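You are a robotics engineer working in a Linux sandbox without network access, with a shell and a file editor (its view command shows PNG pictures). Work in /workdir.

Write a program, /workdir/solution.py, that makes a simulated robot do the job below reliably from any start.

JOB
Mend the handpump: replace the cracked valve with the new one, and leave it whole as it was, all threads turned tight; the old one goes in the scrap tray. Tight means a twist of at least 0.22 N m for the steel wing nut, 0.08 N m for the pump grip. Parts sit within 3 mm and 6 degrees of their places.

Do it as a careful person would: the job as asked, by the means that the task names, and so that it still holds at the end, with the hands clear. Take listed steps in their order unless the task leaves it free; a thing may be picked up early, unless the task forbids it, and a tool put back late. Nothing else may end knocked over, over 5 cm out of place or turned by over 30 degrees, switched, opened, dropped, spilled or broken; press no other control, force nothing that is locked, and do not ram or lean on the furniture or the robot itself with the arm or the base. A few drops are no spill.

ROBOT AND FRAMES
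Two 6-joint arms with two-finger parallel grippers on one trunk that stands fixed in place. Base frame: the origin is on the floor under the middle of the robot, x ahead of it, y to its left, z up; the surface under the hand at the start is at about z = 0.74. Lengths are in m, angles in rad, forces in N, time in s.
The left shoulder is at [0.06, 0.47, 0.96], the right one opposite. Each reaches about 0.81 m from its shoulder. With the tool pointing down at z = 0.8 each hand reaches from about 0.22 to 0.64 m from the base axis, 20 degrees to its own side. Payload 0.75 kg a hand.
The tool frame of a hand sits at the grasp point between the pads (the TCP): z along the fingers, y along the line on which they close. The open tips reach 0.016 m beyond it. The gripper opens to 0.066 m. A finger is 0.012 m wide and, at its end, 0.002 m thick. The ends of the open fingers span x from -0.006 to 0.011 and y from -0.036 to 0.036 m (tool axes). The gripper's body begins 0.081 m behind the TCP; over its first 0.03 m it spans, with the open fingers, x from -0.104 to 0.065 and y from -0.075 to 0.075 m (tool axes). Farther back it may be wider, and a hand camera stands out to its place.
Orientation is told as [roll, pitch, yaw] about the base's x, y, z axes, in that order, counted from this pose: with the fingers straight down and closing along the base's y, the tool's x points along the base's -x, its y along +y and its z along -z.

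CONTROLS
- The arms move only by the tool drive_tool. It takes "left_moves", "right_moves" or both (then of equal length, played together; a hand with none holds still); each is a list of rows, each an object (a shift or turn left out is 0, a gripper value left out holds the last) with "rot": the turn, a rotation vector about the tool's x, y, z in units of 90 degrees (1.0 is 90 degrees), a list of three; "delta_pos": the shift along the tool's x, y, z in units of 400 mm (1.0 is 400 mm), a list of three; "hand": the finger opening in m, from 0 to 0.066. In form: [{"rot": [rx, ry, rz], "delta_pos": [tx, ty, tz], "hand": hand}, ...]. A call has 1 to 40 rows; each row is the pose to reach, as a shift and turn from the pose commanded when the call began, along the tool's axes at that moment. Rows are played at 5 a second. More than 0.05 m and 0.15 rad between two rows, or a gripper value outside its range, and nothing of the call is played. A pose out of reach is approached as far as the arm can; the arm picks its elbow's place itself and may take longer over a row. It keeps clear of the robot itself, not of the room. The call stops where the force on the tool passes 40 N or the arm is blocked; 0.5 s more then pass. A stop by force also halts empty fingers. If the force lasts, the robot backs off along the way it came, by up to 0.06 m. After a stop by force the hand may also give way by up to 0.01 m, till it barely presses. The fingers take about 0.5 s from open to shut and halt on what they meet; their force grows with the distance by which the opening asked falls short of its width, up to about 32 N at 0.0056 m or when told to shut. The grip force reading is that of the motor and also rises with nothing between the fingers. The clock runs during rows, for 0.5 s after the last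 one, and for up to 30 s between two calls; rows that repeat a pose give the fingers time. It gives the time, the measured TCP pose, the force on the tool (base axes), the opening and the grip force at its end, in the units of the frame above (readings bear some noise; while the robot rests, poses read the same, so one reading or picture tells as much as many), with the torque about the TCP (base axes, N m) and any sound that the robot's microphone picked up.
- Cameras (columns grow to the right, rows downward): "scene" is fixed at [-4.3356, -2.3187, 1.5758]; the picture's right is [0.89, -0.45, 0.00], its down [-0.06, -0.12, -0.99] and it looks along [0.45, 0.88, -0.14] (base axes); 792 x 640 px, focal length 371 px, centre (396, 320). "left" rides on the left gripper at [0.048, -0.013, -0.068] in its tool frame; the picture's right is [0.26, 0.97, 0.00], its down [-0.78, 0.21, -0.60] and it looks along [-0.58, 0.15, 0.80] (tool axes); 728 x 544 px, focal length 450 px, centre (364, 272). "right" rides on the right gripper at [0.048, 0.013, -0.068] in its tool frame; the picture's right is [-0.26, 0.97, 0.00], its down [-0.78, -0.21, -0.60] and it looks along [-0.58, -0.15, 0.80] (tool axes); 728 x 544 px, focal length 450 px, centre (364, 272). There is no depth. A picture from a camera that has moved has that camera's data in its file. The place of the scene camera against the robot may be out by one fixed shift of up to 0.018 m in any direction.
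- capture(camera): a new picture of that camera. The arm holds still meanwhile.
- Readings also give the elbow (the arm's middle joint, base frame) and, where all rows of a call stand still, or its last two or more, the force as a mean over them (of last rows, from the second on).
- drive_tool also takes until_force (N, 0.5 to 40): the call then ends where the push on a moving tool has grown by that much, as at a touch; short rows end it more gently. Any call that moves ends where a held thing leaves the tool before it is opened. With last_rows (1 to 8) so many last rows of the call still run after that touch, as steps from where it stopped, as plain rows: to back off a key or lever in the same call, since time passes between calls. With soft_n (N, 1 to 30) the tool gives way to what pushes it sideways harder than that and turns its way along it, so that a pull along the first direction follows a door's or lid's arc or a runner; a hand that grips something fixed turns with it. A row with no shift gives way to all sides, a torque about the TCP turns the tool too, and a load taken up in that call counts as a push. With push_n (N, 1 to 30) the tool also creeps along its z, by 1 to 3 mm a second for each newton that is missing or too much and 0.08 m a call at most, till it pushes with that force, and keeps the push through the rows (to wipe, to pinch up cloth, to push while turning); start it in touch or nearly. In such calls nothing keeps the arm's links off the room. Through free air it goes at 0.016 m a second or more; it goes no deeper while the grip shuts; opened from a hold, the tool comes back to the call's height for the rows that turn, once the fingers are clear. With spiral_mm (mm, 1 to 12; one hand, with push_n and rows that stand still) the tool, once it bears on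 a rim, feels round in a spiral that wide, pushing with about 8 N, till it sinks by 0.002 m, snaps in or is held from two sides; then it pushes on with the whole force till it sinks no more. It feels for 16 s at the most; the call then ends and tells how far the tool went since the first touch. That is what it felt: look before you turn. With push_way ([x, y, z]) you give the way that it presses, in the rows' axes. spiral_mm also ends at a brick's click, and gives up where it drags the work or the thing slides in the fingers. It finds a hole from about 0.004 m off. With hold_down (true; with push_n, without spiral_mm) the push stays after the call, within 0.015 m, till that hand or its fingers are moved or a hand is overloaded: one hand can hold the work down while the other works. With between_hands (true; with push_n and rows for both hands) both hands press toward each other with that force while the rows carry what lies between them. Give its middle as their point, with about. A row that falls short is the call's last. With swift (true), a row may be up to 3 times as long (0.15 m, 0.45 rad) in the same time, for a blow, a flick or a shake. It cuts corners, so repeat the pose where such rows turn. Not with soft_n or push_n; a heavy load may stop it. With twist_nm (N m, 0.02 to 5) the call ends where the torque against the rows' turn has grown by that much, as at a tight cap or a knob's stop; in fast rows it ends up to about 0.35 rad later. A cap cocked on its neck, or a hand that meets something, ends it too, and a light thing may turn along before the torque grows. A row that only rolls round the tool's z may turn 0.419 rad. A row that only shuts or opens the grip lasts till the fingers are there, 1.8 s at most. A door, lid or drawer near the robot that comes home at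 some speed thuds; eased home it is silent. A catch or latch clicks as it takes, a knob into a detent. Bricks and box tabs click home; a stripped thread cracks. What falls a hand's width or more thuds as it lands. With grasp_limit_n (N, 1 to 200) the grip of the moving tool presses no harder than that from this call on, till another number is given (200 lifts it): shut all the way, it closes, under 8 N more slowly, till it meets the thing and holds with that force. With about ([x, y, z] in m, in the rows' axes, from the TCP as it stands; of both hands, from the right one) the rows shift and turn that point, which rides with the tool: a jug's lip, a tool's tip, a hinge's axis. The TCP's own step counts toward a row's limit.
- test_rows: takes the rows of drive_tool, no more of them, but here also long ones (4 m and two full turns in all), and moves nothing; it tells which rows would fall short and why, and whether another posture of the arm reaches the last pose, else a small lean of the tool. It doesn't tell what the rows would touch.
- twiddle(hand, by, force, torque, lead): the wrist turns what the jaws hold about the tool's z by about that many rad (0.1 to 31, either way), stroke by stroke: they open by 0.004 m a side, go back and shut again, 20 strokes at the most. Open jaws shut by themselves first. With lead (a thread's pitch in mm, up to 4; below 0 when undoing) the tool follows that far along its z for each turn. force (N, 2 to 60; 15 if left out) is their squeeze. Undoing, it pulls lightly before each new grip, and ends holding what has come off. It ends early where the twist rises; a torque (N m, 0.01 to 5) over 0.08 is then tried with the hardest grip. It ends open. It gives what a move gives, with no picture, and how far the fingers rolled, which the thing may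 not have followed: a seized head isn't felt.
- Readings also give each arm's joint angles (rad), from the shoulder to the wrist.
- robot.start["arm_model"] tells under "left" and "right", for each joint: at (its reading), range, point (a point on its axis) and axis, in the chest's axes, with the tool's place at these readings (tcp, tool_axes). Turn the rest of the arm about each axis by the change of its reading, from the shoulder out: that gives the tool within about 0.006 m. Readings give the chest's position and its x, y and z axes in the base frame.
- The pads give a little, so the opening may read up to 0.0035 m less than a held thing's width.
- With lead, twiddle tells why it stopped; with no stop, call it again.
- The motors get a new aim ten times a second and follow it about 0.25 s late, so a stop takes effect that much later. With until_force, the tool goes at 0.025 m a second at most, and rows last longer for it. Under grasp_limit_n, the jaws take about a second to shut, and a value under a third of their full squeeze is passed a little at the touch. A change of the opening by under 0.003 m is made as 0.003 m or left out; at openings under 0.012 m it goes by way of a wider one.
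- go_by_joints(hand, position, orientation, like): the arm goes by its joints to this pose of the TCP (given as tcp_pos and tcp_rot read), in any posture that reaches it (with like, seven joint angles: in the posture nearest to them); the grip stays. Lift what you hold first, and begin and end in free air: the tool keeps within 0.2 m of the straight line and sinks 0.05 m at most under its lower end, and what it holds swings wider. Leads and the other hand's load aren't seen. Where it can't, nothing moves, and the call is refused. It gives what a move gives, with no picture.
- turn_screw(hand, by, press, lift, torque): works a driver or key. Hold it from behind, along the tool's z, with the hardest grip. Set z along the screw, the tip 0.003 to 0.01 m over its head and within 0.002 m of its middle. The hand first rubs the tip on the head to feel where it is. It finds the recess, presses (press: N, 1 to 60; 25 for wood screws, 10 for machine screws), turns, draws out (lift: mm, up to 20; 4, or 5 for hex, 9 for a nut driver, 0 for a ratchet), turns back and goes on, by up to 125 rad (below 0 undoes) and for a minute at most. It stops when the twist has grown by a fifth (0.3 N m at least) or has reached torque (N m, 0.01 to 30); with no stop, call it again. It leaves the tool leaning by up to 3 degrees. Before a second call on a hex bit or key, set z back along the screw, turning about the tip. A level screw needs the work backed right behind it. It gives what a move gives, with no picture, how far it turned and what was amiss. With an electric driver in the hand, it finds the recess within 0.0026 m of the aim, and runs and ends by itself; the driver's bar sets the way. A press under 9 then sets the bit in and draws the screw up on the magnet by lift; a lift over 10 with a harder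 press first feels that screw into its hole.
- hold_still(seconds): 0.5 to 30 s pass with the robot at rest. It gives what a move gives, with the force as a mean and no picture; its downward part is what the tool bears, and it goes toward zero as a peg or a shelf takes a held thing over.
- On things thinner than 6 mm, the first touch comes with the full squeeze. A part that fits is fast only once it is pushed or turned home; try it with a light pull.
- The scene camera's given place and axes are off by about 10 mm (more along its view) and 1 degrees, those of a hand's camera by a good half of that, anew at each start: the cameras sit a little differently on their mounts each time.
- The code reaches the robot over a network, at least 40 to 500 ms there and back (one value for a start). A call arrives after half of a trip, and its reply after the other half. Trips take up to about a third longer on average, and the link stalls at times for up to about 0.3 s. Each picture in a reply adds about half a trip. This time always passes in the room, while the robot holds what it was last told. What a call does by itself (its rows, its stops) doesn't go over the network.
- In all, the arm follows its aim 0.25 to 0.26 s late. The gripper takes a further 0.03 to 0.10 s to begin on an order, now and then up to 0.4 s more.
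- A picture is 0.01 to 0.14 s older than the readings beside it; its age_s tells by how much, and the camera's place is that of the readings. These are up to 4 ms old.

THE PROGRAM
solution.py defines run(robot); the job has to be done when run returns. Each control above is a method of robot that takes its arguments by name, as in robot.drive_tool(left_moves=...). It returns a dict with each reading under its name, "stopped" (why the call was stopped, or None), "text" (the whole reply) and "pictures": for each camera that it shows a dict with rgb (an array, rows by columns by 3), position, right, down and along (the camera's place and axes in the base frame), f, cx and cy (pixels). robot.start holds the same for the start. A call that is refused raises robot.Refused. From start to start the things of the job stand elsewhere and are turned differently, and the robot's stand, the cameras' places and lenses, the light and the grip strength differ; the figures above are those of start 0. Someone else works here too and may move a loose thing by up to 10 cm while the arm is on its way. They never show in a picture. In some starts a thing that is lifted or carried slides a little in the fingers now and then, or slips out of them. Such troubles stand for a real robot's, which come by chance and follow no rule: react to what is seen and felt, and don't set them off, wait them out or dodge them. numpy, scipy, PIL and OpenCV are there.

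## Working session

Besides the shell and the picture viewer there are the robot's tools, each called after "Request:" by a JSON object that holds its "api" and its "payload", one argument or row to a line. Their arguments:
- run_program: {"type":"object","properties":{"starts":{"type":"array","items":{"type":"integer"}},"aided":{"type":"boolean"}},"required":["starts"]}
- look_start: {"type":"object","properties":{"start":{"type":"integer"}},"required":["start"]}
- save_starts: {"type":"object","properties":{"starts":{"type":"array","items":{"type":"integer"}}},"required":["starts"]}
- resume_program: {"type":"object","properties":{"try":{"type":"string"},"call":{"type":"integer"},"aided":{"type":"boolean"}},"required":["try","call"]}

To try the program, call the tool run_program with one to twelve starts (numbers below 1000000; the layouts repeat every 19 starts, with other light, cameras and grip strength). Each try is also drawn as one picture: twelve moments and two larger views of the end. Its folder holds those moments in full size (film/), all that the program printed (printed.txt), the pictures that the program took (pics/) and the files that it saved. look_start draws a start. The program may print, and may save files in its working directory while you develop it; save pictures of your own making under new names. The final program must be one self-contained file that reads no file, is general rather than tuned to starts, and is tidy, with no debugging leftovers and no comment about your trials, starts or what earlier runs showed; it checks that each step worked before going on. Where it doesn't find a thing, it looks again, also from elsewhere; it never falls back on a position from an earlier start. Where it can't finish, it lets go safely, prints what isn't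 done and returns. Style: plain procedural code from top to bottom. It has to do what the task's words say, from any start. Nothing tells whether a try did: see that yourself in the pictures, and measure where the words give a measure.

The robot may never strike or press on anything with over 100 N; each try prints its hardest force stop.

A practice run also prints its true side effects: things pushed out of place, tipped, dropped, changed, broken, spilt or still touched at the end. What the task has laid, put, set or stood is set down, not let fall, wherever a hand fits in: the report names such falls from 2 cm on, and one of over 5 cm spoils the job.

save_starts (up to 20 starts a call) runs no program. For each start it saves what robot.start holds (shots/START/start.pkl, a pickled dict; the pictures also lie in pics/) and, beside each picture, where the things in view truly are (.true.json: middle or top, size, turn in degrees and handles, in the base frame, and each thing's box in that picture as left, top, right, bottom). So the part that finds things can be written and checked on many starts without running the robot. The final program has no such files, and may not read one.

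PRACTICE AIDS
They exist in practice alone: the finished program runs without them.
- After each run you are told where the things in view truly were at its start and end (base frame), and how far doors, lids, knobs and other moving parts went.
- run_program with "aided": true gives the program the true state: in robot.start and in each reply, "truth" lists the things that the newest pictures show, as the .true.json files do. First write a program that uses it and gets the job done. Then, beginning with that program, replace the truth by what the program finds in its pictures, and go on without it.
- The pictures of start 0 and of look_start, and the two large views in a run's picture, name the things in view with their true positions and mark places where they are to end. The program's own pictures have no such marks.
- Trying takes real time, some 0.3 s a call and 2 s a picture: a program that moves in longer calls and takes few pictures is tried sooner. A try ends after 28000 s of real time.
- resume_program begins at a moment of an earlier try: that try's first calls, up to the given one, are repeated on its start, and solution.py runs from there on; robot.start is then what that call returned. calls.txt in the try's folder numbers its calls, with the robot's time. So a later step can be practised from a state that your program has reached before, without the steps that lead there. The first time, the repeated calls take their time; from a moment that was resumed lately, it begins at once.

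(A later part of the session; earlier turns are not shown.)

```bash
cd /workdir/dev; cat p30_fit.py p40_arm.py p45_paths.py
```

```text
# ---------------------------------------------------------------- fitting shapes to a picture

def prepare(picture):
    """A picture with the layers that the edge search works on."""
    rgb = np.asarray(picture["rgb"], np.float32)
    soft = cv2.GaussianBlur(rgb, (0, 0), 1.0)
    total = soft.sum(2) + 24
    tint = np.dstack([(soft[..., 2] - soft[..., 0]) / total,
                      (soft[..., 1] - (soft[..., 0] + soft[..., 2]) / 2) / total, np.log(total)])
    return dict(rgb=cv2.GaussianBlur(rgb, (0, 0), 0.6), tint=tint, f=float(picture["f"]),
                centre=np.array([picture["cx"], picture["cy"]], float) - 0.5,
                size=np.array(rgb.shape[1::-1]))


def project(view, camera, points):
    local = apply(inverse(camera), points)
    return view["centre"] + view["f"] * local[..., :2] / np.maximum(local[..., 2:], 1e-4)


def rays_through(view, camera, pixels):
    pixels = np.asarray(pixels, float).reshape(-1, 2)
    return unit(np.c_[(pixels - view["centre"]) / view["f"], np.ones(len(pixels))]) @ camera[:3, :3].T


def stuff_along(solids, eye, rays):
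    """The stuff that each ray meets first, with its distance and its solid."""
    depth, index = cast(solids, eye, rays)
    return np.array([solid["stuff"] for solid in solids] + [STUFFS.index("room")])[index], depth, index


def visible_edges(view, solids, camera, spacing):
    """Edge points in view that part two stuffs, or two faces of one, with the stuff on either side."""
    eye = camera[:3, 3]
    shown = [solid for solid in solids if solid["edges"]]
    found = [outline_points(solid, eye, spacing * max(np.linalg.norm(solid["frame"][:3, 3] - eye), 0.05) / view["f"])
             for solid in shown]
    points, tangents = np.vstack([f[0] for f in found]), np.vstack([f[1] for f in found])
    creased = np.repeat([solid["edges"] == CREASES for solid in shown], [len(f[0]) for f in found])
    pixels = project(view, camera, points)
    normals = unit(project(view, camera, points + 1e-4 * tangents) - pixels)[:, ::-1] * [1, -1]
    keep = ((pixels > 4) & (pixels < view["size"] - 5)).all(1) & ((points - eye) @ camera[:3, 2] > 0.02)
    keep[keep] = cast(solids, eye, unit(points[keep] - eye))[0] > np.linalg.norm(points[keep] - eye, axis=1) - 0.0008
    points, pixels, normals, creased = points[keep], pixels[keep], normals[keep], creased[keep]
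    rays = rays_through(view, camera, np.vstack([pixels + step * normals for step in (-2.5, -0.6, 0.6, 2.5)]))
    stuffs, depth, index = stuff_along(solids, eye, rays)
    stuffs, faces = stuffs.reshape(4, -1), facing(solids, index, eye + np.minimum(depth, 9)[:, None] * rays).reshape(4, -1, 3)
    alike = (faces[1:] * faces[:-1]).sum(2)
    creased &= (alike[0] > 0.7) & (alike[1] < 0.5) & (alike[2] > 0.7)
    keep = (stuffs[0] == stuffs[1]) & (stuffs[2] == stuffs[3]) & ((stuffs[1] != stuffs[2]) | creased)
    chrome = stuffs[1:3] == STUFFS.index("chrome")
    mirroring = chrome & (faces[1:3, :, 2] < 0.3)  # upright chrome takes on the colour of what lies round it
    keep &= ~mirroring.any(0) | (chrome & ~mirroring).any(0)
    return points[keep], pixels[keep], normals[keep], stuffs[1, keep], stuffs[2, keep]


def profiles(layer, pixels, normals, steps):
    """A layer's values across each edge point, averaged a little along the edge."""
    total = 0
    for aside in (-1.5, 0.0, 1.5):
        spots = (pixels + aside * normals[:, ::-1] * [1, -1])[:, None] + steps[None, :, None] * normals[:, None]
        total = total + cv2.remap(layer, spots.astype(np.float32), None, cv2.INTER_LINEAR,
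                                  borderMode=cv2.BORDER_REPLICATE)
    return total / 3


def search_edges(view, pixels, normals, before, after, reach):
    """How far along its normal each edge lies in the picture, and how clear it is (0 to 1)."""
    steps = np.arange(-reach - 2, reach + 2.1, 1.0)
    tint = profiles(view["tint"], pixels, normals, steps)
    change = tint[:, 4:] - tint[:, :-4]
    wanted = TINT_TABLE[after] - TINT_TABLE[before]
    size = np.linalg.norm(wanted, axis=1, keepdims=True)
    by_tint = (change[..., :2] * unit(wanted)[:, None]).sum(2) / np.maximum(0.6 * size, 0.05)
    by_light = np.abs(change[..., 2]) / 0.35
    score = np.where(size > CLEAR_TINT, by_tint, 0.6 * by_light + 0.5 * np.clip(by_tint, -1, 1) * (size > 0.04))
    darker = 1.0 * (before == STUFFS.index("black")) - (after == STUFFS.index("black"))
    score = np.where(darker[:, None] != 0, darker[:, None] * change[..., 2] / 0.6, score)
    peak = np.ones(score.shape, bool)
    peak[:, 1:-1] = (score[:, 1:-1] >= score[:, :-2]) & (score[:, 1:-1] >= score[:, 2:])
    rank = np.minimum(score, 1.0) * peak * (1 - 0.5 * np.abs(steps[2:-2]) / (reach + 1))
    best = rank.argmax(1)
    offset, clear = steps[2:-2][best], np.clip(score[np.arange(len(best)), best], 0, 1)
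    fine = np.arange(-3.0, 3.1, 0.5)
    colour = profiles(view["rgb"], pixels + offset[:, None] * normals, normals, fine)
    slope = ((colour[:, 2:] - colour[:, :-2]) ** 2).sum(2) ** 2 + 1e-6
    offset = offset + (slope * fine[1:-1]).sum(1) / slope.sum(1)
    return offset, np.where(clear > 0.25, clear, 0.0)


def fit(view, solids, camera, pivot, spread, reaches=(10, 5, 3), behind=(), spacing=5.0):
    """Move the solids till their edges lie on the picture's.

    The solids and the camera are given in one frame. The solids may turn round the pivot and
    shift, by about `spread` (three turns, three shifts); those in `behind` stay where they are.
    Returns the motion, the share of edge points that match, their number and the covariance.
    """
    pivot = np.asarray(pivot, float)
    prior = 1 / np.asarray(spread, float) ** 2
    state, share, count, information = np.zeros(6), 0.0, 0, np.diag(prior)
    fixed = moved(behind, np.eye(4), edges=HIDES)
    for reach in reaches:
        motion = about(pivot, state[:3], state[3:])
        points, pixels, normals, before, after = visible_edges(
            view, moved(solids, motion) + fixed, camera, spacing * (1.6 if reach > 6 else 1.0))
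        if len(points) < 8:
            return motion, 0.0, 0, np.diag(1 / prior)
        offset, clear = search_edges(view, pixels, normals, before, after, reach)
        goal = (pixels * normals).sum(1) + offset
        points = apply(inverse(motion), points)
        for width in np.maximum(reach * np.array([1.0, 0.7, 0.5, 0.35, 0.25, 0.2]), 0.7):
            now = apply(about(pivot, state[:3], state[3:]), points)
            local = apply(inverse(camera), now)
            miss = goal - (project(view, camera, now) * normals).sum(1)
            rate = view["f"] / local[:, 2:] * np.c_[normals, -(normals * local[:, :2]).sum(1) / local[:, 2]]
            rate = rate @ camera[:3, :3].T
            jacobian = np.c_[np.cross(now - pivot - state[3:], rate), rate]
            weight = clear / (1 + (miss / width) ** 2) ** 2 / max(width, 1.5) ** 2
            information = (jacobian.T * weight) @ jacobian + np.diag(prior)
            state = state + np.linalg.solve(information, jacobian.T @ (weight * miss) - prior * state)
        good = (clear > 0) & (np.abs(miss) < 1.5)
        plain = np.linalg.norm(TINT_TABLE[after] - TINT_TABLE[before], axis=1) > CLEAR_TINT
        share, count = np.average(good, weights=np.where(plain, 1.0, 0.5)), int(good.sum())
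    return about(pivot, state[:3], state[3:]), share, count, np.linalg.inv(information)


def stuff_map(view, solids, camera, cell):
    """The stuff that the solids show in each square cell of the picture."""
    columns, rows = view["size"] // cell
    grid = np.dstack(np.meshgrid(np.arange(columns), np.arange(rows)))
    rays = rays_through(view, camera, (grid + 0.5) * cell - 0.5)
    return stuff_along(solids, camera[:3, 3], rays)[0].reshape(rows, columns)


def edge_maps(view, usable):
    """For eight directions, how clear an edge across that direction lies near each pixel."""
    light = cv2.GaussianBlur(np.log(view["rgb"] + 12), (0, 0), 0.9)
    dx, dy = cv2.Sobel(light, cv2.CV_32F, 1, 0) / 8, cv2.Sobel(light, cv2.CV_32F, 0, 1) / 8
    xx, xy, yy = (dx * dx).sum(2), (dx * dy).sum(2), (dy * dy).sum(2)
    strength = np.clip((np.sqrt(np.hypot(xx - yy, 2 * xy)) - 0.012) / 0.03, 0, 1) * usable
    way = np.arctan2(2 * xy, xx - yy) / 2
    maps = np.array([cv2.dilate((strength * np.clip(1.5 - 2.6 * np.abs(wrap(way - k * np.pi / 8, np.pi)), 0, 1))
                                .astype(np.float32), np.ones((4, 4), np.uint8)) for k in range(8)])
    return maps - 0.4 * maps.mean(0)


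def likely_places(view, solids, camera, rests, middle, radius, usable):
    """Poses near the middle, level shifts of the given rests, at which the picture shows the solids' edges."""
    maps, found = edge_maps(view, usable), []
    distance = np.linalg.norm(camera[:3, 3] - [*middle[:2], rests[0][2, 3]])
    patch = min(0.2 * distance, 2 * radius)
    fine = np.linspace(-patch / 2, patch / 2, 2 + int(patch * view["f"] / distance / 3.5))
    shifts = np.c_[np.dstack(np.meshgrid(fine, fine)).reshape(-1, 2), np.zeros(len(fine) ** 2)]
    coarse = patch * np.arange(-np.ceil(radius / patch - 0.5), np.ceil(radius / patch - 0.5) + 1)
    for centre in np.dstack(np.meshgrid(middle[0] + coarse, middle[1] + coarse)).reshape(-1, 2):
        pixel = project(view, camera, [*centre, rests[0][2, 3]])
        if np.linalg.norm(centre - middle[:2]) > radius + patch / 2 or (pixel < 0).any() or (pixel > view["size"]).any():
            continue
        for rest in rests:
            at = pose([*centre, 0]) @ rest
            points, _, normals, _, _ = visible_edges(view, moved(solids, at) + BENCH, camera, 5.0)
            if len(points) < 20:
                continue
            some = np.linspace(0, len(points) - 1, min(len(points), 70)).astype(int)
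            ways = np.round(np.arctan2(normals[some, 1], normals[some, 0]) * 8 / np.pi).astype(int) % 8
            pixels = np.clip(project(view, camera, points[some] + shifts[:, None]) + 1, 0, view["size"] - 1).astype(int)
            scores = maps[ways, pixels[..., 1], pixels[..., 0]].mean(1)
            found.append((scores.max(), pose(shifts[scores.argmax()]) @ at))
    places = []
    for score, at in sorted(found, key=lambda item: -item[0]):
        if score > 0.2 and all(apart(at, other)[0] > 0.008 or apart(at, other)[1] > 0.5 for _, other in places):
            places.append((score, at))
    note("likely", [(round(float(s), 2), np.round(a[:2, 3], 3)) for s, a in places[:4]])  #dev
    return [at for _, at in places[:4]]


def tint_miss(view, solids, camera, behind):
    """How far the colours in the picture are from those of the solids, at the worst."""
    pixels = project(view, camera, skin(solids, 0.004))
    pixels = pixels[((pixels > 0) & (pixels < view["size"] - 1)).all(1)]
    stuffs, _, index = stuff_along(solids + behind, camera[:3, 3], rays_through(view, camera, pixels))
    tints = view["tint"][pixels[:, 1].astype(int), pixels[:, 0].astype(int), 0]
    misses = [0.0]
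    for stuff in set(stuffs[index < len(solids)]):
        here = (stuffs == stuff) & (index < len(solids))
        if here.mean() > 0.15:
            misses.append(abs(np.median(tints[here]) - TINT_TABLE[stuff, 0]))
    return max(misses)


# ---------------------------------------------------------------- the arms
# Poses of the hands are in the pump's frame. Each arm keeps what turns its readings into such
# poses: the offsets of its joints, the place of its base and the place of its camera on the hand.

UPPER_ARM = np.array([0.05955, 0.0, 0.3])
FOREARM, HAND_LENGTH = 0.3, 0.2
WRIST_TO_TOOL = np.array([[0.0, 0, 1], [0, 1, 0], [-1, 0, 0]])
JOINT_LOW = np.array([-3.0, -1.7, 0.36, -2.95, -1.75, -2.95])
JOINT_HIGH = np.array([3.0, 1.17, 2.95, 2.95, 2.12, 2.95])
OPEN = 0.066
ABOVE_ALL = 0.25  # the height that a hand keeps till its arm has seen the pump


class Trouble(Exception):
    """A step that could not be done."""


class Slipped(Trouble):
    """A thing is not where it should be, in the fingers or elsewhere; the step can be begun again."""


def given_camera(picture):
    before, _, after = np.linalg.svd(np.array([picture[key] for key in ("right", "down", "along")]).T)
    return pose(picture["position"], before @ after)


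def new_arm(robot, side, things):
    left = 1 if side == "left" else -1
    arm = dict(robot=robot, side=side, shoulder=np.array([0.06, 0.47 * left, 0.96]),
               signs=np.array([-left, 1, 1, -left, 1, -left]), offsets=np.zeros(6), base=pose(-BENCH_HEIGHT * UP),
               things=things, sightings=[], load=0.0, grip=OPEN, pressing=0, floor=ABOVE_ALL,
               base_doubt=[0.17, 0.1, 0.1] if left > 0 else [0.03, 0.01, 0.01], height_doubt=0.0005 if left > 0 else 0.003)
    read(arm, robot.start)
    arm["mount"] = arm["given_mount"] = inverse(chain(arm, arm["joints"])[0]) @ given_camera(robot.start["pictures"][side])
    anchor(arm)
    return arm


def chain(arm, joints):
    """The tool's pose for these joint angles, with a point on each joint's axis and its direction."""
    q = joints * arm["signs"]
    upper = turn([0, 0, q[0]]) @ turn([0, q[1], 0])
    fore = upper @ turn([0, q[2] - np.pi / 2, 0]) @ turn([q[3], 0, 0])
    hand = fore @ turn([0, q[4], 0]) @ turn([q[5], 0, 0])
    elbow = arm["shoulder"] + upper @ UPPER_ARM
    wrist = elbow + FOREARM * fore[:, 0]
    points = np.array([arm["shoulder"], arm["shoulder"], elbow, wrist, wrist, wrist])
    axes = np.array([UP, upper[:, 1], upper[:, 1], fore[:, 0], fore[:, 1], hand[:, 0]]) * arm["signs"][:, None]
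    return pose(wrist + HAND_LENGTH * hand[:, 0], hand @ WRIST_TO_TOOL), points, axes


def jacobian_of(arm, joints):
    tool, points, axes = chain(arm, joints)
    return np.vstack([np.cross(axes, tool[:3, 3] - points).T, axes.T])


def hand_at(arm, joints=None):
    """Where the hand truly is."""
    return arm["base"] @ chain(arm, (arm["joints"] if joints is None else joints) + arm["offsets"])[0]


def joints_for(arm, hand):
    """The joint readings that put the hand at this pose, or None if it is out of reach."""
    tool = inverse(arm["base"]) @ hand
    wrist = tool[:3, 3] - HAND_LENGTH * tool[:3, 2] - arm["shoulder"]
    reach, upper, bend = np.linalg.norm(wrist), np.linalg.norm(UPPER_ARM), np.arctan2(UPPER_ARM[0], UPPER_ARM[2])
    if not 0.1 < reach < upper + FOREARM:
        return None
    lift = np.arccos(wrist[2] / reach) - np.arccos((upper ** 2 + reach ** 2 - FOREARM ** 2) / (2 * upper * reach)) - bend
    fold = np.pi - np.arccos((upper ** 2 + FOREARM ** 2 - reach ** 2) / (2 * upper * FOREARM)) + bend
    rest = (turn([0, 0, heading(wrist)]) @ turn([0, lift + fold - np.pi / 2, 0])).T @ tool[:3, :3] @ WRIST_TO_TOOL.T
    joints = np.array([heading(wrist), lift, fold, np.arctan2(rest[1, 0], -rest[2, 0]),
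                       np.arccos(np.clip(rest[0, 0], -1, 1)), np.arctan2(rest[0, 1], rest[0, 2])])
    joints = joints * arm["signs"] - arm["offsets"]
    return joints if (joints > JOINT_LOW).all() and (joints < JOINT_HIGH).all() and joints[4] > 0.2 else None


def refined(arm, joints, tool, stiffness):
    """Joint angles near these that agree better with a reading of the tool's pose."""
    now = chain(arm, joints)[0]
    weights = np.array([4.0, 4, 4, 1, 1, 1])
    miss = weights * np.r_[(tool - now)[:3, 3], turn_vector(tool[:3, :3] @ now[:3, :3].T)]
    rates = weights[:, None] * jacobian_of(arm, joints)
    return joints + np.linalg.solve(rates.T @ rates + stiffness * np.eye(6), rates.T @ miss)


def read(arm, reply):
    """Take in a reply."""
    side = arm["side"]
    axes = Rotation.from_euler("xyz", reply[side + "_tcp_rot"]).as_matrix() @ FINGERS_DOWN
    joints = np.delete(np.array(reply[side + "_joint angles"], float), 2)
    arm["joints"] = refined(arm, joints, pose(reply[side + "_tcp_pos"], axes), 1.0)
    arm["gap"] = reply[side + "_finger_gap"]
    arm["force"] = np.array(reply[side + "_ft_force"], float)
    arm["torque"] = np.array(reply[side + "_wrist_torque"], float)
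    arm["reply"] = reply  #dev


def lag_of(arm, joints, way):
    """How far the command must lead the joints, against their weight and their friction."""
    tool, points, axes = chain(arm, joints)
    lever = lambda place: (np.cross(place - points, -UP) * axes).sum(1)
    weight = lever(points[3] + 0.08 * tool[:3, 2]) + arm["load"] * lever(tool[:3, 3])
    weight[1] += 0.4 * lever(points[2])[1]
    friction = np.array([0.3, 0.22 + 0.8 * abs(weight[1]), 0.38, 0.17, 0.12, 0.38])
    return np.radians(way * friction - np.array([0, 2.15, 1.9, 4.0, 4.5, 0]) * weight)


def anchor(arm):
    """Command the pose that the arm is in, so that the commanded pose is known."""
    arm["way"] = np.zeros(6)
    arm["aim"] = np.clip(arm["joints"] + lag_of(arm, arm["joints"], arm["way"]), JOINT_LOW - 0.05, JOINT_HIGH + 0.05)
    tool = chain(arm, arm["aim"])[0]
    try:
        read(arm, arm["robot"].go_by_joints(
            hand=arm["side"], position=tool[:3, 3].tolist(), like=np.insert(arm["aim"], 2, 0.0).tolist(),
            orientation=Rotation.from_matrix(tool[:3, :3] @ FINGERS_DOWN).as_euler("xyz").tolist()))
    except arm["robot"].Refused:
        note("anchor refused")  #dev
        arm["aim"] = arm["joints"]


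def send(arm, aims, grip=None, **options):
    """Play commanded joint angles as rows. Tells whether all of them were played."""
    arm["grip"] = arm["grip"] if grip is None else float(grip)
    steps = [arm["aim"]]
    for aim in aims:
        shift, angle = apart(chain(arm, steps[-1])[0], chain(arm, aim)[0])
        longest = 0.415 if np.array_equal(aim[:5], steps[-1][:5]) else 0.143
        steps += list(np.linspace(steps[-1], aim, 2 + int(max(shift / 0.046, angle / longest)))[1:])
    for first in range(1, len(steps), 40):
        start = inverse(chain(arm, arm["aim"])[0])
        rows = []
        for arm["aim"] in steps[first:first + 40]:
            step = start @ chain(arm, arm["aim"])[0]
            rows.append(dict(delta_pos=(step[:3, 3] / 0.4).tolist(),
                             rot=(turn_vector(step[:3, :3]) / (np.pi / 2)).tolist(), hand=arm["grip"]))
        reply = arm["robot"].drive_tool(**{arm["side"] + "_moves": rows}, **options)
        read(arm, reply)
        trace(arm, len(rows))  #dev
        stopped = reply["stopped"] or "out of reach" in reply["text"]
        if stopped:
            anchor(arm)
        if held_by(arm) and arm["gap"] < arm["width"] - 0.004:
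            count_as_let_go(arm)
            raise Slipped(f"the {arm['side']} hand has lost what it held")
        if stopped:
            return False
    return True


def follow(arm, path, lead=None):
    """The commands that take the joints along a path."""
    aims, last = [], arm["joints"]
    for joints in path:
        moving = np.abs(joints - last) > 2e-4
        arm["way"] = np.where(moving, np.sign(joints - last), arm["way"])
        aims.append(joints + lag_of(arm, joints, arm["way"]) + (0 if lead is None else lead))
        last = joints
    return aims


def between(start, end, share):
    return pose(start[:3, 3] + share * (end[:3, 3] - start[:3, 3]),
                turn(share * turn_vector(end[:3, :3] @ start[:3, :3].T)) @ start[:3, :3])


def apart(one, other):
    """The distance and the angle between two poses."""
    return np.linalg.norm(one[:3, 3] - other[:3, 3]), np.linalg.norm(turn_vector(one[:3, :3] @ other[:3, :3].T))


def reach_for(arm, hand):
    joints = joints_for(arm, hand)
    if joints is None:
        raise Trouble(f"the {arm['side']} arm cannot reach {np.round(hand[:3, 3], 3)}")
    return joints


def eased(count):
    share = np.arange(1, count + 1) / count
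    return share - np.sin(2 * np.pi * share) / (4 * np.pi)


def line_to(arm, start, hand, step):
    """Joint angles along a straight line, about a step apart."""
    shift, angle = apart(start, hand)
    count = int(np.ceil(max(shift / step, angle / min(6 * step, 0.08)))) + 1
    return [reach_for(arm, between(start, hand, share)) for share in eased(count)]


def glide(arm, hand, step=0.01, lead=None):
    """Go in a straight line. Returns the lead that would have made the joints arrive exactly."""
    if not send(arm, follow(arm, line_to(arm, hand_at(arm), hand, step), lead)):
        raise Trouble(f"the {arm['side']} hand was stopped on its way")
    return np.clip(reach_for(arm, hand) - arm["joints"] + (0 if lead is None else lead), -0.02, 0.02)


def set_grip(arm, gap, rows=2, **options):
    return send(arm, [arm["aim"]] * rows, gap, **options)


def tool_axes(azimuth, lean, spin=0.0):
    """Fingers down, then leaning towards the azimuth; at no spin they close across that way."""
    return turn([0, 0, azimuth]) @ turn([0, -lean, 0]) @ turn([0, 0, spin]) @ FINGERS_DOWN


def tips_at(place, axes):
    """The hand's pose that has the middle of the fingertips at a place."""
    return pose(np.asarray(place) - axes @ TIPS, axes)


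def bearing(arm, place):
    """The azimuth from the arm's shoulder to a place."""
    return heading(np.asarray(place)[:2] - apply(arm["base"], arm["shoulder"])[:2])


# ---------------------------------------------------------------- keeping clear of things

WORK_AREA = (0.78, -0.42)  # farther ahead or to the right, where other things may stand, the hands keep high


def hand_solids(arm, gap):
    """What the hand takes up, in the tool's frame."""
    side = np.sign(arm["mount"][1, 3])
    solids = [block((-0.029, -0.076, -0.105), (0.027, 0.076, -0.081), "black"),
              block((0.02, 0.013 * side - 0.012, -0.088), (0.065, 0.013 * side + 0.012, -0.065), "black"),
              block((-0.104, -0.023, -0.135), (-0.055, 0.023, -0.09), "black"),
              block((-0.055, -0.02, -0.14), (0.025, 0.02, -0.1), "black"),
              drum((0, 0, -0.22), (0, 0, -0.14), 0.044, "black")]
    for way in (-1, 1):
        ys = sorted([way * (gap / 2 + 0.004), way * (gap / 2 + 0.03)])
        solids += [finger_piece(gap, way, 0.0, 0.062), block((-0.029, ys[0], -0.081), (0.03, ys[1], -0.0455), "black")]
    return solids


def new_thing(solids, at=None):
    return dict(solids=solids, skin=skin(solids), at=at, holder=None, in_hand=None)


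def place_of(thing):
    """A thing's pose, or None if it is not known."""
    return hand_at(thing["holder"]) @ thing["in_hand"] if thing["holder"] else thing["at"]


def note_place(thing, at):
    if thing["holder"]:
        thing["in_hand"] = inverse(hand_at(thing["holder"])) @ at
    else:
        thing["at"] = at


def held_by(arm):
    return [thing for thing in arm["things"].values() if thing["holder"] is arm]


def count_as_held(arm, names):
    for name in names:
        thing = arm["things"][name]
        thing.update(holder=arm, in_hand=inverse(hand_at(arm)) @ thing["at"])
    arm["width"] = arm["gap"]


def count_as_let_go(arm):
    for thing in held_by(arm):
        thing.update(at=place_of(thing), holder=None)
    arm["load"] = 0.0


def at_home(things, name, within=0.003):
    at = place_of(things[name])
    return at is not None and np.linalg.norm(at[:3, 3] - HOMES[name]) < within and not things[name]["holder"]


def clearance_test(arm, gap, without=()):
    """A function that tells how much room the forearm, the hand and its load have at given joint angles."""
    other = arm["other"]
    cloud = np.vstack([apply(hand_at(other), skin(hand_solids(other, other["gap"]), 0.02))] +
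                      [apply(place_of(thing), thing["skin"]) for name, thing in arm["things"].items()
                       if place_of(thing) is not None and thing["holder"] is not arm and name not in without])
    solids = hand_solids(arm, gap)
    for thing in held_by(arm):
        solids += moved(thing["solids"], thing["in_hand"])
    corners, tall = skin(solids, 0.05), cloud[cloud[:, 2] > 0.08][::3]

    def room(joints):
        tool, points, _ = chain(arm, joints + arm["offsets"])
        hand = arm["base"] @ tool
        local = apply(inverse(hand), cloud)
        near = ((local > corners.min(0) - 0.03) & (local < corners.max(0) + 0.03)).all(1)
        x, y, z = apply(tool, corners).T
        heights = apply(hand, corners)[:, 2] - arm["floor"]
        forearm = [drum(*apply(arm["base"], points[2:4]), 0.04, "black")]
        beyond = np.maximum(np.minimum(WORK_AREA[0] - x, y - WORK_AREA[1]), z - BENCH_HEIGHT - 0.28)
        return min(0.03, distance_to(solids, local[near]), distance_to(forearm, tall), beyond.min(),
                   heights[corners[:, 2] < -0.04].min(), heights.min() + 0.015)

    return room


def raised(arm, hand, height):
    """Joint angles for the pose at another height, drawn in towards the shoulder as far as need be."""
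    inward = -np.array([np.cos(bearing(arm, hand[:3, 3])), np.sin(bearing(arm, hand[:3, 3])), 0])
    for back in np.arange(0, 0.2, 0.01):
        joints = joints_for(arm, pose((height - hand[2, 3]) * UP + back * inward) @ hand)
        if joints is not None:
            return joints
    return None


def rows_between(arm, start, end, pace):
    """A smooth run of joint angles from one posture to another."""
    marks = [hand_at(arm, start + share * (end - start)) for share in np.linspace(0, 1, 5)]
    shift, angle = 4 * np.max([apart(a, b) for a, b in zip(marks, marks[1:])], axis=0)
    count = int(np.ceil(max(shift / 0.03, angle / 0.105, np.abs(end - start).max() / 0.16, 0.1) / pace))
    return [start + share * (end - start) for share in eased(count)]


def route(arm, goal, without):
    """The quickest way with room to a posture, by way of postures above and beside its two ends."""
    room = clearance_test(arm, max(arm["gap"], arm["grip"]), without)
    marks = [arm["joints"], goal]
    ends, rooms = [hand_at(arm, mark) for mark in marks], [room(mark) for mark in marks]
    top = max(end[2, 3] for end in ends)
    for end in ends:
        marks += [raised(arm, end, top + more) for more in (0.0, 0.03, 0.06, 0.1, 0.15, 0.2, 0.26)]
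        marks += [raised(arm, pose([x, y, 0]) @ end, height) for x, y in ((-0.06, 0), (0.06, 0), (0, -0.06), (0, 0.06))
                  for height in (end[2, 3] + 0.01, top + 0.06, top + 0.15)]
    marks = [mark for mark in marks if mark is not None]
    hands = [hand_at(arm, mark) for mark in marks]

    def length(one, other):
        return max(np.linalg.norm((hands[one] - hands[other])[:3, 3]) / 0.03, np.abs(marks[one] - marks[other]).max() / 0.13)

    def lack_of_room(one, other):
        lack = 0.0
        for share in sorted(np.linspace(1, 0, int(2.5 * length(one, other)) + 1, endpoint=False), key=lambda s: 7 * s % 1):
            joints = marks[one] + share * (marks[other] - marks[one])
            here, away = room(joints), np.array([apart(hand_at(arm, joints), end)[0] for end in ends])
            if here < min(0.006, *(rooms + 0.03 * away - 0.003)):
                return np.inf
            lack = max(lack, min(0.02, *(rooms + 0.12 * away - 0.003)) - here)
        return lack

    queue, reached = [(0.0, 0.0, 0, 0, 0.0)], {}
    while queue and 1 not in reached:
        estimate, cost, mark, before, lack = heapq.heappop(queue)
        if mark in reached or estimate == np.inf:
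            continue
        if lack < 0:
            lack = lack_of_room(before, mark)
            heapq.heappush(queue, (estimate + 800 * lack, cost + 800 * lack, mark, before, lack))
            continue
        reached[mark] = before, lack
        for other in set(range(len(marks))) - set(reached):
            further = cost + length(mark, other) + 1.5
            heapq.heappush(queue, (further + length(other, 1), further, other, mark, -1.0))
    if 1 not in reached:
        raise Trouble(f"there is no free way for the {arm['side']} arm")
    path, mark = [], 1
    while mark:
        before, lack = reached[mark]
        path, mark = rows_between(arm, marks[before], marks[mark], 0.6 if lack > 0.003 else 1.0) + path, before
        note("   leg", hands[mark][:3, 3], round(lack, 4))  #dev
    return path


def go(arm, hand, without=()):
    """Go to a pose, round whatever stands in the way."""
    for _ in range(2):
        if send(arm, follow(arm, route(arm, reach_for(arm, hand), without))):
            return
    raise Trouble(f"the {arm['side']} arm was stopped on its way")


def make_way(arm):
    """Draw the arm back to its own side."""
    rest = arm["base"] @ pose([0.3, 0.47 * np.sign(arm["shoulder"][1]), 1.1], tool_axes(0, 0))
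    if apart(hand_at(arm), rest)[0] > 0.06:
        go(arm, rest)


def ease_of(arm, joints):
    """Above zero where the joints keep well within their ranges."""
    return min((joints - JOINT_LOW - [0, 0, 0.12, 0, 0, 0]).min(), (JOINT_HIGH - joints).min(), joints[4] - 0.3)


def best_of(arm, options, gap, without=(), wanted=0.012):
    """Of options (cost, hand poses, ...), the best one whose poses are all in reach and clear of things.

    Its cost is raised for lack of room. None if there is no such option.
    """
    room, best = clearance_test(arm, gap, without), None
    for option in sorted(options, key=lambda option: option[0]):
        if best and option[0] >= best[0]:
            break
        postures = [joints_for(arm, hand) for hand in option[1]]
        ease = min(-1 if joints is None else ease_of(arm, joints) for joints in postures)
        least = min(room(joints) for joints in postures) if ease > 0 else 0
        cost = option[0] + 100 * max(wanted - least, 0) + 2 * max(0.15 - ease, 0)
        if least > 0.001 and (not best or cost < best[0]):
            best = (cost,) + option[1:]
    return best
```

```bash
cd /workdir/dev; cat p50_calib.py p60_things.py
```

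```text
# ---------------------------------------------------------------- looking, and learning the arms' errors

def look(arm):
    """A new picture from the hand's camera, with where the joints and the fingers are."""
    picture = arm["robot"].capture(camera=arm["side"])["pictures"][arm["side"]]
    arm["joints"] = refined(arm, arm["joints"], given_camera(picture) @ inverse(arm["given_mount"]), 0.02)
    view = prepare(picture)
    view.update(joints=arm["joints"], gap=arm["gap"], camera=hand_at(arm) @ arm["mount"])
    keep(arm, view)  #dev
    return view


def scenery(arm, view, without=()):
    """Whatever else is known, as something that can hide a thing or lie behind it."""
    other = arm["other"]
    solids = BENCH + moved(fingers(view["gap"]), view["camera"] @ inverse(arm["mount"]), HIDES)
    if np.linalg.norm(hand_at(other)[:2, 3]) < 0.3:
        solids += moved(hand_solids(other, other["gap"]), hand_at(other), HIDES)
    for name, thing in arm["things"].items():
        if name not in without and place_of(thing) is not None:
            solids += moved(thing["solids"], place_of(thing), HIDES)
    return solids


def learn_mount(arm, views):
    """Find the camera's place on the hand from the fingers in its pictures. Tells whether two of them agree on it."""
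    def refitted(view, start, reaches):
        motion, share, count, _ = fit(view, fingers(view["gap"]), start, start[:3, 3], [0.01] * 3 + [0.006] * 3, reaches)
        note("mount", share, count, (inverse(motion) @ start - arm["mount"])[:3, 3] * 1000)  #dev
        return share * (count > 100), inverse(motion) @ start

    starts = [refitted(view, pose(shift) @ arm["mount"], (60, 30, 12, 5, 3))[1] for view in views
              for shift in (-0.006 * UP, 0.006 * UP)]
    results = max(([refitted(view, start, (5, 3)) for view in views] for start in starts),
                  key=lambda results: sum(share for share, _ in results))
    mounts = np.array([mount for share, mount in results if share > 0.8])
    if len(mounts) > 1:
        arm["mount"] = pose(mounts[:, :3, 3].mean(0), Rotation.from_matrix(mounts[:, :3, :3]).mean().as_matrix())
    return len(mounts) > 1


def blue_of(view):
    return view["tint"][..., 0] > 0.08


def aim_by_blue(view, solids, camera, hiding):
    """Turn the camera so that the model's blue covers the picture's. Returns it and how well the two agree."""
    cell, margin = 8, 14
    wide = dict(view, centre=view["centre"] + margin * cell, size=view["size"] + 2 * margin * cell)
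    model = stuff_map(wide, solids, camera, cell) == STUFFS.index("blue")
    free = np.isin(stuff_map(view, hiding, camera, cell), [STUFFS.index("room"), STUFFS.index("wood")])
    seen = cv2.resize(blue_of(view).astype(np.float32), free.shape[::-1], interpolation=cv2.INTER_AREA)
    score = cv2.matchTemplate(model.astype(np.float32), ((2 * seen - 1) * free).astype(np.float32), cv2.TM_CCORR)
    shift = (np.array(np.unravel_index(score.argmax(), score.shape))[::-1] - margin) * cell
    rays = rays_through(view, camera, [view["centre"], view["centre"] + shift])
    return pose(camera[:3, 3], turn(np.cross(*rays)) @ camera[:3, :3]), score.max() / max(model.sum(), 1)


def fit_pump(arm, view, rough, without=()):
    """The camera's pose at which the pump fits the picture, and its covariance. None, if it does not fit."""
    names = [name for name in ("base", "cage") + STACKED if at_home(arm["things"], name) and name not in without]
    solids = sum((moved(arm["things"][name]["solids"], place_of(arm["things"][name])) for name in names), [])
    if rough:
        view = dict(view, camera=aim_by_blue(view, solids, view["camera"], scenery(arm, view, arm["things"]))[0])
    motion, share, count, covariance = fit(
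        view, solids, view["camera"], view["camera"][:3, 3], [0.1] * 3 + [0.02] * 3 if rough else [0.02] * 3 + [0.004] * 3,
        (24, 16, 8, 4, 3) if rough else (8, 4, 3), scenery(arm, view, names))
    camera = inverse(motion) @ view["camera"]
    note("sight", round(share, 2), count, "off", (camera - hand_at(arm) @ arm["mount"])[:3, 3] * 1000, np.degrees(apart(camera, hand_at(arm) @ arm["mount"])[1]).round(2))  #dev
    return (camera, covariance) if share >= 0.6 and count >= 120 else (None, None)


def sight_pump(arm, view, rough=False, without=()):
    """Learn the camera's place and the arm's errors from the pump in a picture. Tells whether it shows there."""
    camera, covariance = fit_pump(arm, view, rough, without)
    if camera is None:
        return False
    _, points, axes = chain(arm, view["joints"])
    place = apply(inverse(arm["base"]), camera[:3, 3])
    rates = np.vstack([arm["base"][:3, :3] @ axes.T, arm["base"][:3, :3] @ np.cross(axes, place - points).T])
    covariance = 2 * covariance + 0.0005 ** 2 * rates @ rates.T + np.diag([0.0005 ** 2] * 3 + [0.0001 ** 2] * 3)
    arm["sightings"].append((view["joints"], camera, np.linalg.inv(np.linalg.cholesky(covariance))))
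    learn_errors(arm)
    view["camera"] = camera
    return True


def learn_errors(arm):
    """Fit the joints' offsets and the base's place to all sightings of the pump."""
    first = arm.setdefault("first_base", arm["base"])
    mount = arm.setdefault("first_mount", arm["mount"])
    pivot = apply(first, arm["shoulder"])
    spread = np.r_[np.radians([1, 0.6, 0.6, 4, 2, 4]), np.radians([0.5, 0.5]), arm["base_doubt"], 0.01,
                   np.radians([0.1] * 3), [0.0002] * 3]

    def install(values):
        values = values * spread
        arm["offsets"] = values[:6]
        arm["base"] = about(pivot, values[6:9], values[9:12]) @ first
        arm["mount"] = about((0, 0, 0), values[12:15], values[15:]) @ mount

    def misses(values):
        install(values)
        out = [values]
        for joints, camera, weight in arm["sightings"]:
            model = hand_at(arm, joints) @ arm["mount"]
            miss = weight @ np.r_[turn_vector(model[:3, :3] @ camera[:3, :3].T), (model - camera)[:3, 3]]
            out.append(miss / (1 + miss @ miss / 25) ** 0.25)
        return np.concatenate(out)

    arm["errors"] = least_squares(misses, arm.get("errors", np.zeros(len(spread))), max_nfev=12, xtol=1e-4).x
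    install(arm["errors"])


def watching(arm, target, axes, distance):
    """The hand's pose that has the target near the middle of its picture, a little away from the fingers."""
    return pose(target - axes @ apply(arm["mount"], distance * unit([0, -0.1, 1])), axes)


def look_at(arm, target, distance, lean=0.0, swing=0.0, spin=0.0):
    """Take a picture of a place, as nearly as can be with this lean and swung this far round it."""
    target, options = np.asarray(target, float), []
    wanted = bearing(arm, target) + swing
    hiding = [solid for thing in arm["things"].values() if thing["holder"] is None and thing["at"] is not None
              for solid in moved(thing["solids"], thing["at"])]
    for farther in (1.0, 1.2, 1.5):
        for more in np.radians(np.arange(-30, 61, 10)):
            for aside in np.radians(np.arange(-105, 106, 15)):
                hand = watching(arm, target, tool_axes(wanted + aside, lean + more, spin), distance * farther)
                options.append((abs(more) + 0.4 * abs(aside) + 1.5 * (farther - 1), [hand]))
    eyes = np.array([apply(option[1][0], arm["mount"][:3, 3]) for option in options])
    start = target + 0.1 * unit(eyes - target)
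    blocked = [cast(hiding, a, unit(b - a)[None])[1][0] >= 0 if option[0] < 1.0 else True
               for a, b, option in zip(start, eyes, options)]
    best = best_of(arm, [(cost + 0.8 * hidden, hands) for (cost, hands), hidden in zip(options, blocked)], OPEN, wanted=0.025)
    if best is None:
        return None
    if not held_by(arm):
        arm["grip"] = OPEN
    go(arm, best[1][0])
    return look(arm)


def learn_camera(arm):
    """Find the camera's place on the hand, with the fingers against the bench."""
    for y in (0.3, 0.15, 0.0):
        look_from = watching(arm, apply(arm["base"], [0.42, y * np.sign(arm["shoulder"][1]), BENCH_HEIGHT]),
                             tool_axes(yaw_of(arm["base"]) - 0.5 * np.sign(arm["shoulder"][1]), -0.35), 0.42)
        go(arm, look_from)
        views = [look(arm)]
        for gap in (0.045, 0.025):
            set_grip(arm, gap)
            views.append(look(arm))
        arm["grip"] = OPEN
        if learn_mount(arm, views):
            return
    raise Trouble(f"the {arm['side']} camera does not show its fingers")


def blue_middle(arm, view, height, usable=True):
    """The middle of what is blue over the bench, taken to be at this height. None if there is too little of it."""
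    eye = view["camera"][:3, 3]
    rays = rays_through(view, view["camera"], np.argwhere(blue_of(view) & usable)[:, ::-1])
    rays = rays[rays[:, 2] < -0.15]
    spots = eye + rays * (height - eye[2]) / rays[:, 2:]
    x, y, _ = apply(inverse(arm["base"]), spots).T
    spots = spots[(x > 0.2) & (x < WORK_AREA[0]) & (y > WORK_AREA[1] + 0.1)]
    return np.median(spots, axis=0) if len(spots) > 1200 else None


def set_base(arm, view, base):
    arm["base"] = arm["other"]["base"] = base
    view["camera"] = hand_at(arm) @ arm["mount"]


def find_pump(arm):
    """Find the pump on the bench, and the side that its spout is on. From then on, poses are counted from it."""
    things, first = arm["things"], arm["base"]
    solids = sum((things[name]["solids"] for name in ("base",) + STACKED), [])
    for swing in (0.0, 0.7, -0.7):
        for y in (0.2, -0.05, 0.45):
            view = look_at(arm, [0.47, y, 0.1], 0.36, -0.1, swing)
            middle = blue_middle(arm, view, 0.11) if view else None
            if middle is None:
                continue
            hiding, hand = scenery(arm, view, things), inverse(first) @ hand_at(arm)
            bases = [inverse(spun(yaw, middle * [1, 1, 0])) @ first for yaw in np.radians(np.arange(0, 360, 15))]
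            scores = [aim_by_blue(view, solids, base @ hand @ arm["mount"], moved(hiding, base @ inverse(first)))[1]
                      for base in bases]
            note("pump", middle, np.round(scores, 2))  #dev
            for best in np.argsort(scores)[::-1][:4]:
                set_base(arm, view, bases[best])
                camera = fit_pump(arm, view, True)[0]
                if camera is not None:
                    hiding = moved(fingers(view["gap"]), camera @ inverse(arm["mount"])) + BARREL + HEAD + COVER + PLUNGER
                    as_is, turned = (tint_miss(view, moved(SPOUT, spun(yaw)), camera, hiding) > 0.33 for yaw in (0, np.pi))
                    note("spout", [tint_miss(view, moved(SPOUT, spun(yaw)), camera, hiding) for yaw in (0, np.pi)])  #dev
                    set_base(arm, view, spun(np.pi * as_is) @ bases[best])
                    if as_is != turned and sight_pump(arm, view, True):
                        return
            set_base(arm, view, first)
    raise Trouble("the pump is not to be found")


def learn_arm(arm, tour):
    """Look at the pump from several sides (distance, lean, swing, spin) till the arm's errors are known."""
    for spare in (0.0, 0.25):
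        for distance, lean, swing, spin in tour:
            view = look_at(arm, 0.12 * UP, distance, lean, swing + spare, spin)
            if view:
                sight_pump(arm, view, len(arm["sightings"]) < 4) or sight_pump(arm, view, True)
            arm["floor"] = (ABOVE_ALL, ABOVE_ALL, 0.03, 0.0)[min(len(arm["sightings"]), 3)]
        if len(arm["sightings"]) >= max(len(tour) - 1, 3):
            note("offsets", arm["side"], np.degrees(arm["offsets"]), arm["errors"], inverse(arm["base"])[:3, 3])  #dev
            return
    raise Trouble(f"the {arm['side']} camera does not make out the pump")
# ---------------------------------------------------------------- finding things

STANDING = [0.004, 0.004, 0.1, 0.004, 0.004, 0.0005]  # how far a fit may turn and shift a thing that stands level
IN_FINGERS = [0.08, 0.08, 0.05, 0.003, 0.003, 0.002]
ANY_WAY = [0.1, 0.1, 0.1, 0.005, 0.005, 0.005]


def refit(arm, view, name, at, spread, reaches=(10, 5, 3), without=()):
    """Fit a thing that is about at this pose. Returns its pose and the share of its edges that match."""
    solids, behind = arm["things"][name]["solids"], scenery(arm, view, [name, *without])
    pivot = apply(at, arm["things"][name]["skin"].mean(0))
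    motion, share, count, _ = fit(view, moved(solids, at), view["camera"], pivot, spread, reaches, behind, 3.0)
    miss = tint_miss(view, moved(solids, motion @ at), view["camera"], behind)
    note("refit", name, round(share, 2), count, round(float(miss), 2), (motion @ at)[:3, 3] * 1000, "yaw", np.degrees(yaw_of(motion @ at)).round(1), "moved", (motion @ at - at)[:3, 3] * 1000, np.degrees(turn_vector(motion[:3, :3])))  #dev
    return motion @ at, share * (count > 45 and miss < 0.25)


def best_fit(arm, view, name, guesses, spread, reaches=(10, 5, 3), least=0.6, without=()):
    """Note where a thing is, if it fits the picture from one of the guesses. Tells whether it does."""
    at, share = None, 0.0
    for guess in guesses:
        if share < 0.75:
            at, share = max((at, share), refit(arm, view, name, guess, spread, reaches, without), key=lambda r: r[1])
    if share >= least:
        note_place(arm["things"][name], at)
    return share >= least


def open_bench(arm, view, without):
    """The pixels that no known thing takes up."""
    cells = stuff_map(view, scenery(arm, view, without), view["camera"], 8) == STUFFS.index("wood")
    cells = cv2.erode(cells.astype(np.uint8), np.ones((2, 2), np.uint8))
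    return cv2.resize(cells, tuple(int(n) for n in view["size"]), interpolation=cv2.INTER_NEAREST)


def tray_guesses(arm, view):
    """Poses of grey patches on the bench that have the size of the tray."""
    usable = open_bench(arm, view, ["tray"])
    tint = view["tint"][..., 0]
    grey = (tint > np.percentile(tint[usable > 0], 30) + 0.11) & (usable > 0)
    cell, corner = 0.002, view["camera"][:3, 3] * [1, 1, 0] + [-0.6, -0.6, 0.02]
    grid = corner + cell * np.dstack(np.meshgrid(np.arange(600), np.arange(600)) + (np.zeros((600, 600)),))
    plan = cv2.remap(grey.astype(np.uint8), project(view, view["camera"], grid).clip(-9, 9999).astype(np.float32), None,
                     cv2.INTER_NEAREST)
    plan = cv2.morphologyEx(cv2.morphologyEx(plan, cv2.MORPH_OPEN, np.ones((3, 3))), cv2.MORPH_CLOSE, np.ones((7, 7)))
    guesses = []
    for outline in cv2.findContours(plan, cv2.RETR_EXTERNAL, cv2.CHAIN_APPROX_SIMPLE)[0]:
        middle, sides, angle = cv2.minAreaRect(outline)
        if 0.085 < cell * min(sides) < 0.15 and 0.11 < cell * max(sides) < 0.18:
            guesses += [spun(np.radians(angle + more), [*(corner[:2] + cell * np.array(middle)), 0]) @ pose([x, y, 0])
                        for x, y in 0.015 * np.array([(0, 0), (1, 0), (-1, 0), (0, 1), (0, -1)]) for more in (0, 90)]
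    return guesses


def spot(arm, view, name, middle, radius):
    """Look for a thing that stands on the bench within this far of a place. Tells whether it is found."""
    thing = arm["things"][name]
    known = [] if thing["at"] is None else [spun(yaw_of(thing["at"]), thing["at"][:3, 3] * [1, 1, 0])]
    spread = STANDING[:5] + [arm["height_doubt"]]
    if best_fit(arm, view, name, known, spread, least=0.68):
        return True
    if name == "tray":
        return best_fit(arm, view, name, tray_guesses(arm, view), np.multiply(spread, [1, 1, 1, 3, 3, 1]), (16, 10, 5, 3), 0.65)
    yaws = np.radians(np.arange(0, 180, 12)) if name in NUTS else [yaw_of(known[0]) if known else 0.0]
    guesses = likely_places(view, thing["solids"], view["camera"], [spun(yaw) for yaw in yaws], np.asarray(middle), radius,
                            open_bench(arm, view, [name]))
    return best_fit(arm, view, name, guesses, spread, (6, 4, 3), least=0.62)


def bench_places(arm):
    """Places from which the arm can search its part of the bench."""
    left = np.sign(arm["shoulder"][1])
    places = [(0.36, 0.0), (0.56, -0.12), (0.56, 0.12), (0.35, 0.22 * left), (0.56, 0.36 * left), (0.35, 0.45 * left)]
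    return [apply(arm["base"], [x, y, BENCH_HEIGHT]) * [1, 1, 0] for x, y in places if y > WORK_AREA[1] + 0.1]


def find(arm, name):
    """Find a thing on the bench: round about where it was, then with both arms all over the bench."""
    thing = arm["things"][name]
    plan = [] if thing["at"] is None else [(arm, thing["at"][:3, 3] * [1, 1, 0], swing) for swing in (0.0, 0.9, -0.9)]
    for swing in (0.0, 0.8, -0.8):
        plan += [(one, place, swing) for one in (arm, arm["other"]) for place in bench_places(one)]
    for looker, place, swing in plan:
        make_way(looker["other"])
        view = look_at(looker, place, 0.28, -0.15, swing)
        if view and spot(looker, view, name, place, 0.2):
            return
        if view:
            thing["at"] = None
    raise Trouble(f"the {name} is not to be found")


def on_bench(thing):
    return thing["at"] is None or thing["at"][2, 3] < 0.012


def see_on_rod(arm, view, name):
    """Note a nut's height and turn on its rod. Tells whether it is there."""
    thing = arm["things"][name]
    spread = [0.01, 0.01, 0.2, 0.0007, 0.0007, 0.001]
    known = [] if on_bench(thing) else [spun(yaw_of(thing["at"]), [*HOMES[name][:2], thing["at"][2, 3]])]
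    if best_fit(arm, view, name, known, spread, least=0.68):
        return True
    rests = [spun(yaw, (COVER_TOP + height) * UP) for yaw in np.radians(np.arange(0, 180, 12)) for height in (0.001, 0.006)]
    guesses = likely_places(view, thing["solids"], view["camera"], rests, HOMES[name], 0.001, 1.0)
    return best_fit(arm, view, name, known + guesses, spread, (6, 4, 3), least=0.5)


def see_in_pump(arm, view, name):
    """Note how a part sits in the pump. Tells whether it is there."""
    sight_pump(arm, view, without=[name])
    if name in NUTS:
        return see_on_rod(arm, view, name)
    home = spun(yaw_of(arm["things"][name]["at"]), HOMES[name])
    cocked = [about(HOMES[name] + 0.018 * way, 0.25 * np.cross(way, -UP), -0.002 * way) @ home
              for way in (turn(angle * UP)[:, 0] for angle in np.arange(6) * np.pi / 3)]
    return (best_fit(arm, view, name, [home], [0.02, 0.02, 0.01, 0.002, 0.002, 0.001])
            or best_fit(arm, view, name, cocked + [above(home, 0.007)], ANY_WAY))


def find_in_pump(arm, name):
    """Look whether a part is in the pump."""
    make_way(arm["other"])
    for swing in (0.0, 0.6, -0.6):
        view = look_at(arm, HOMES[name], 0.2, 0.0, swing)
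        if view and see_in_pump(arm, view, name):
            return True
    return False
```

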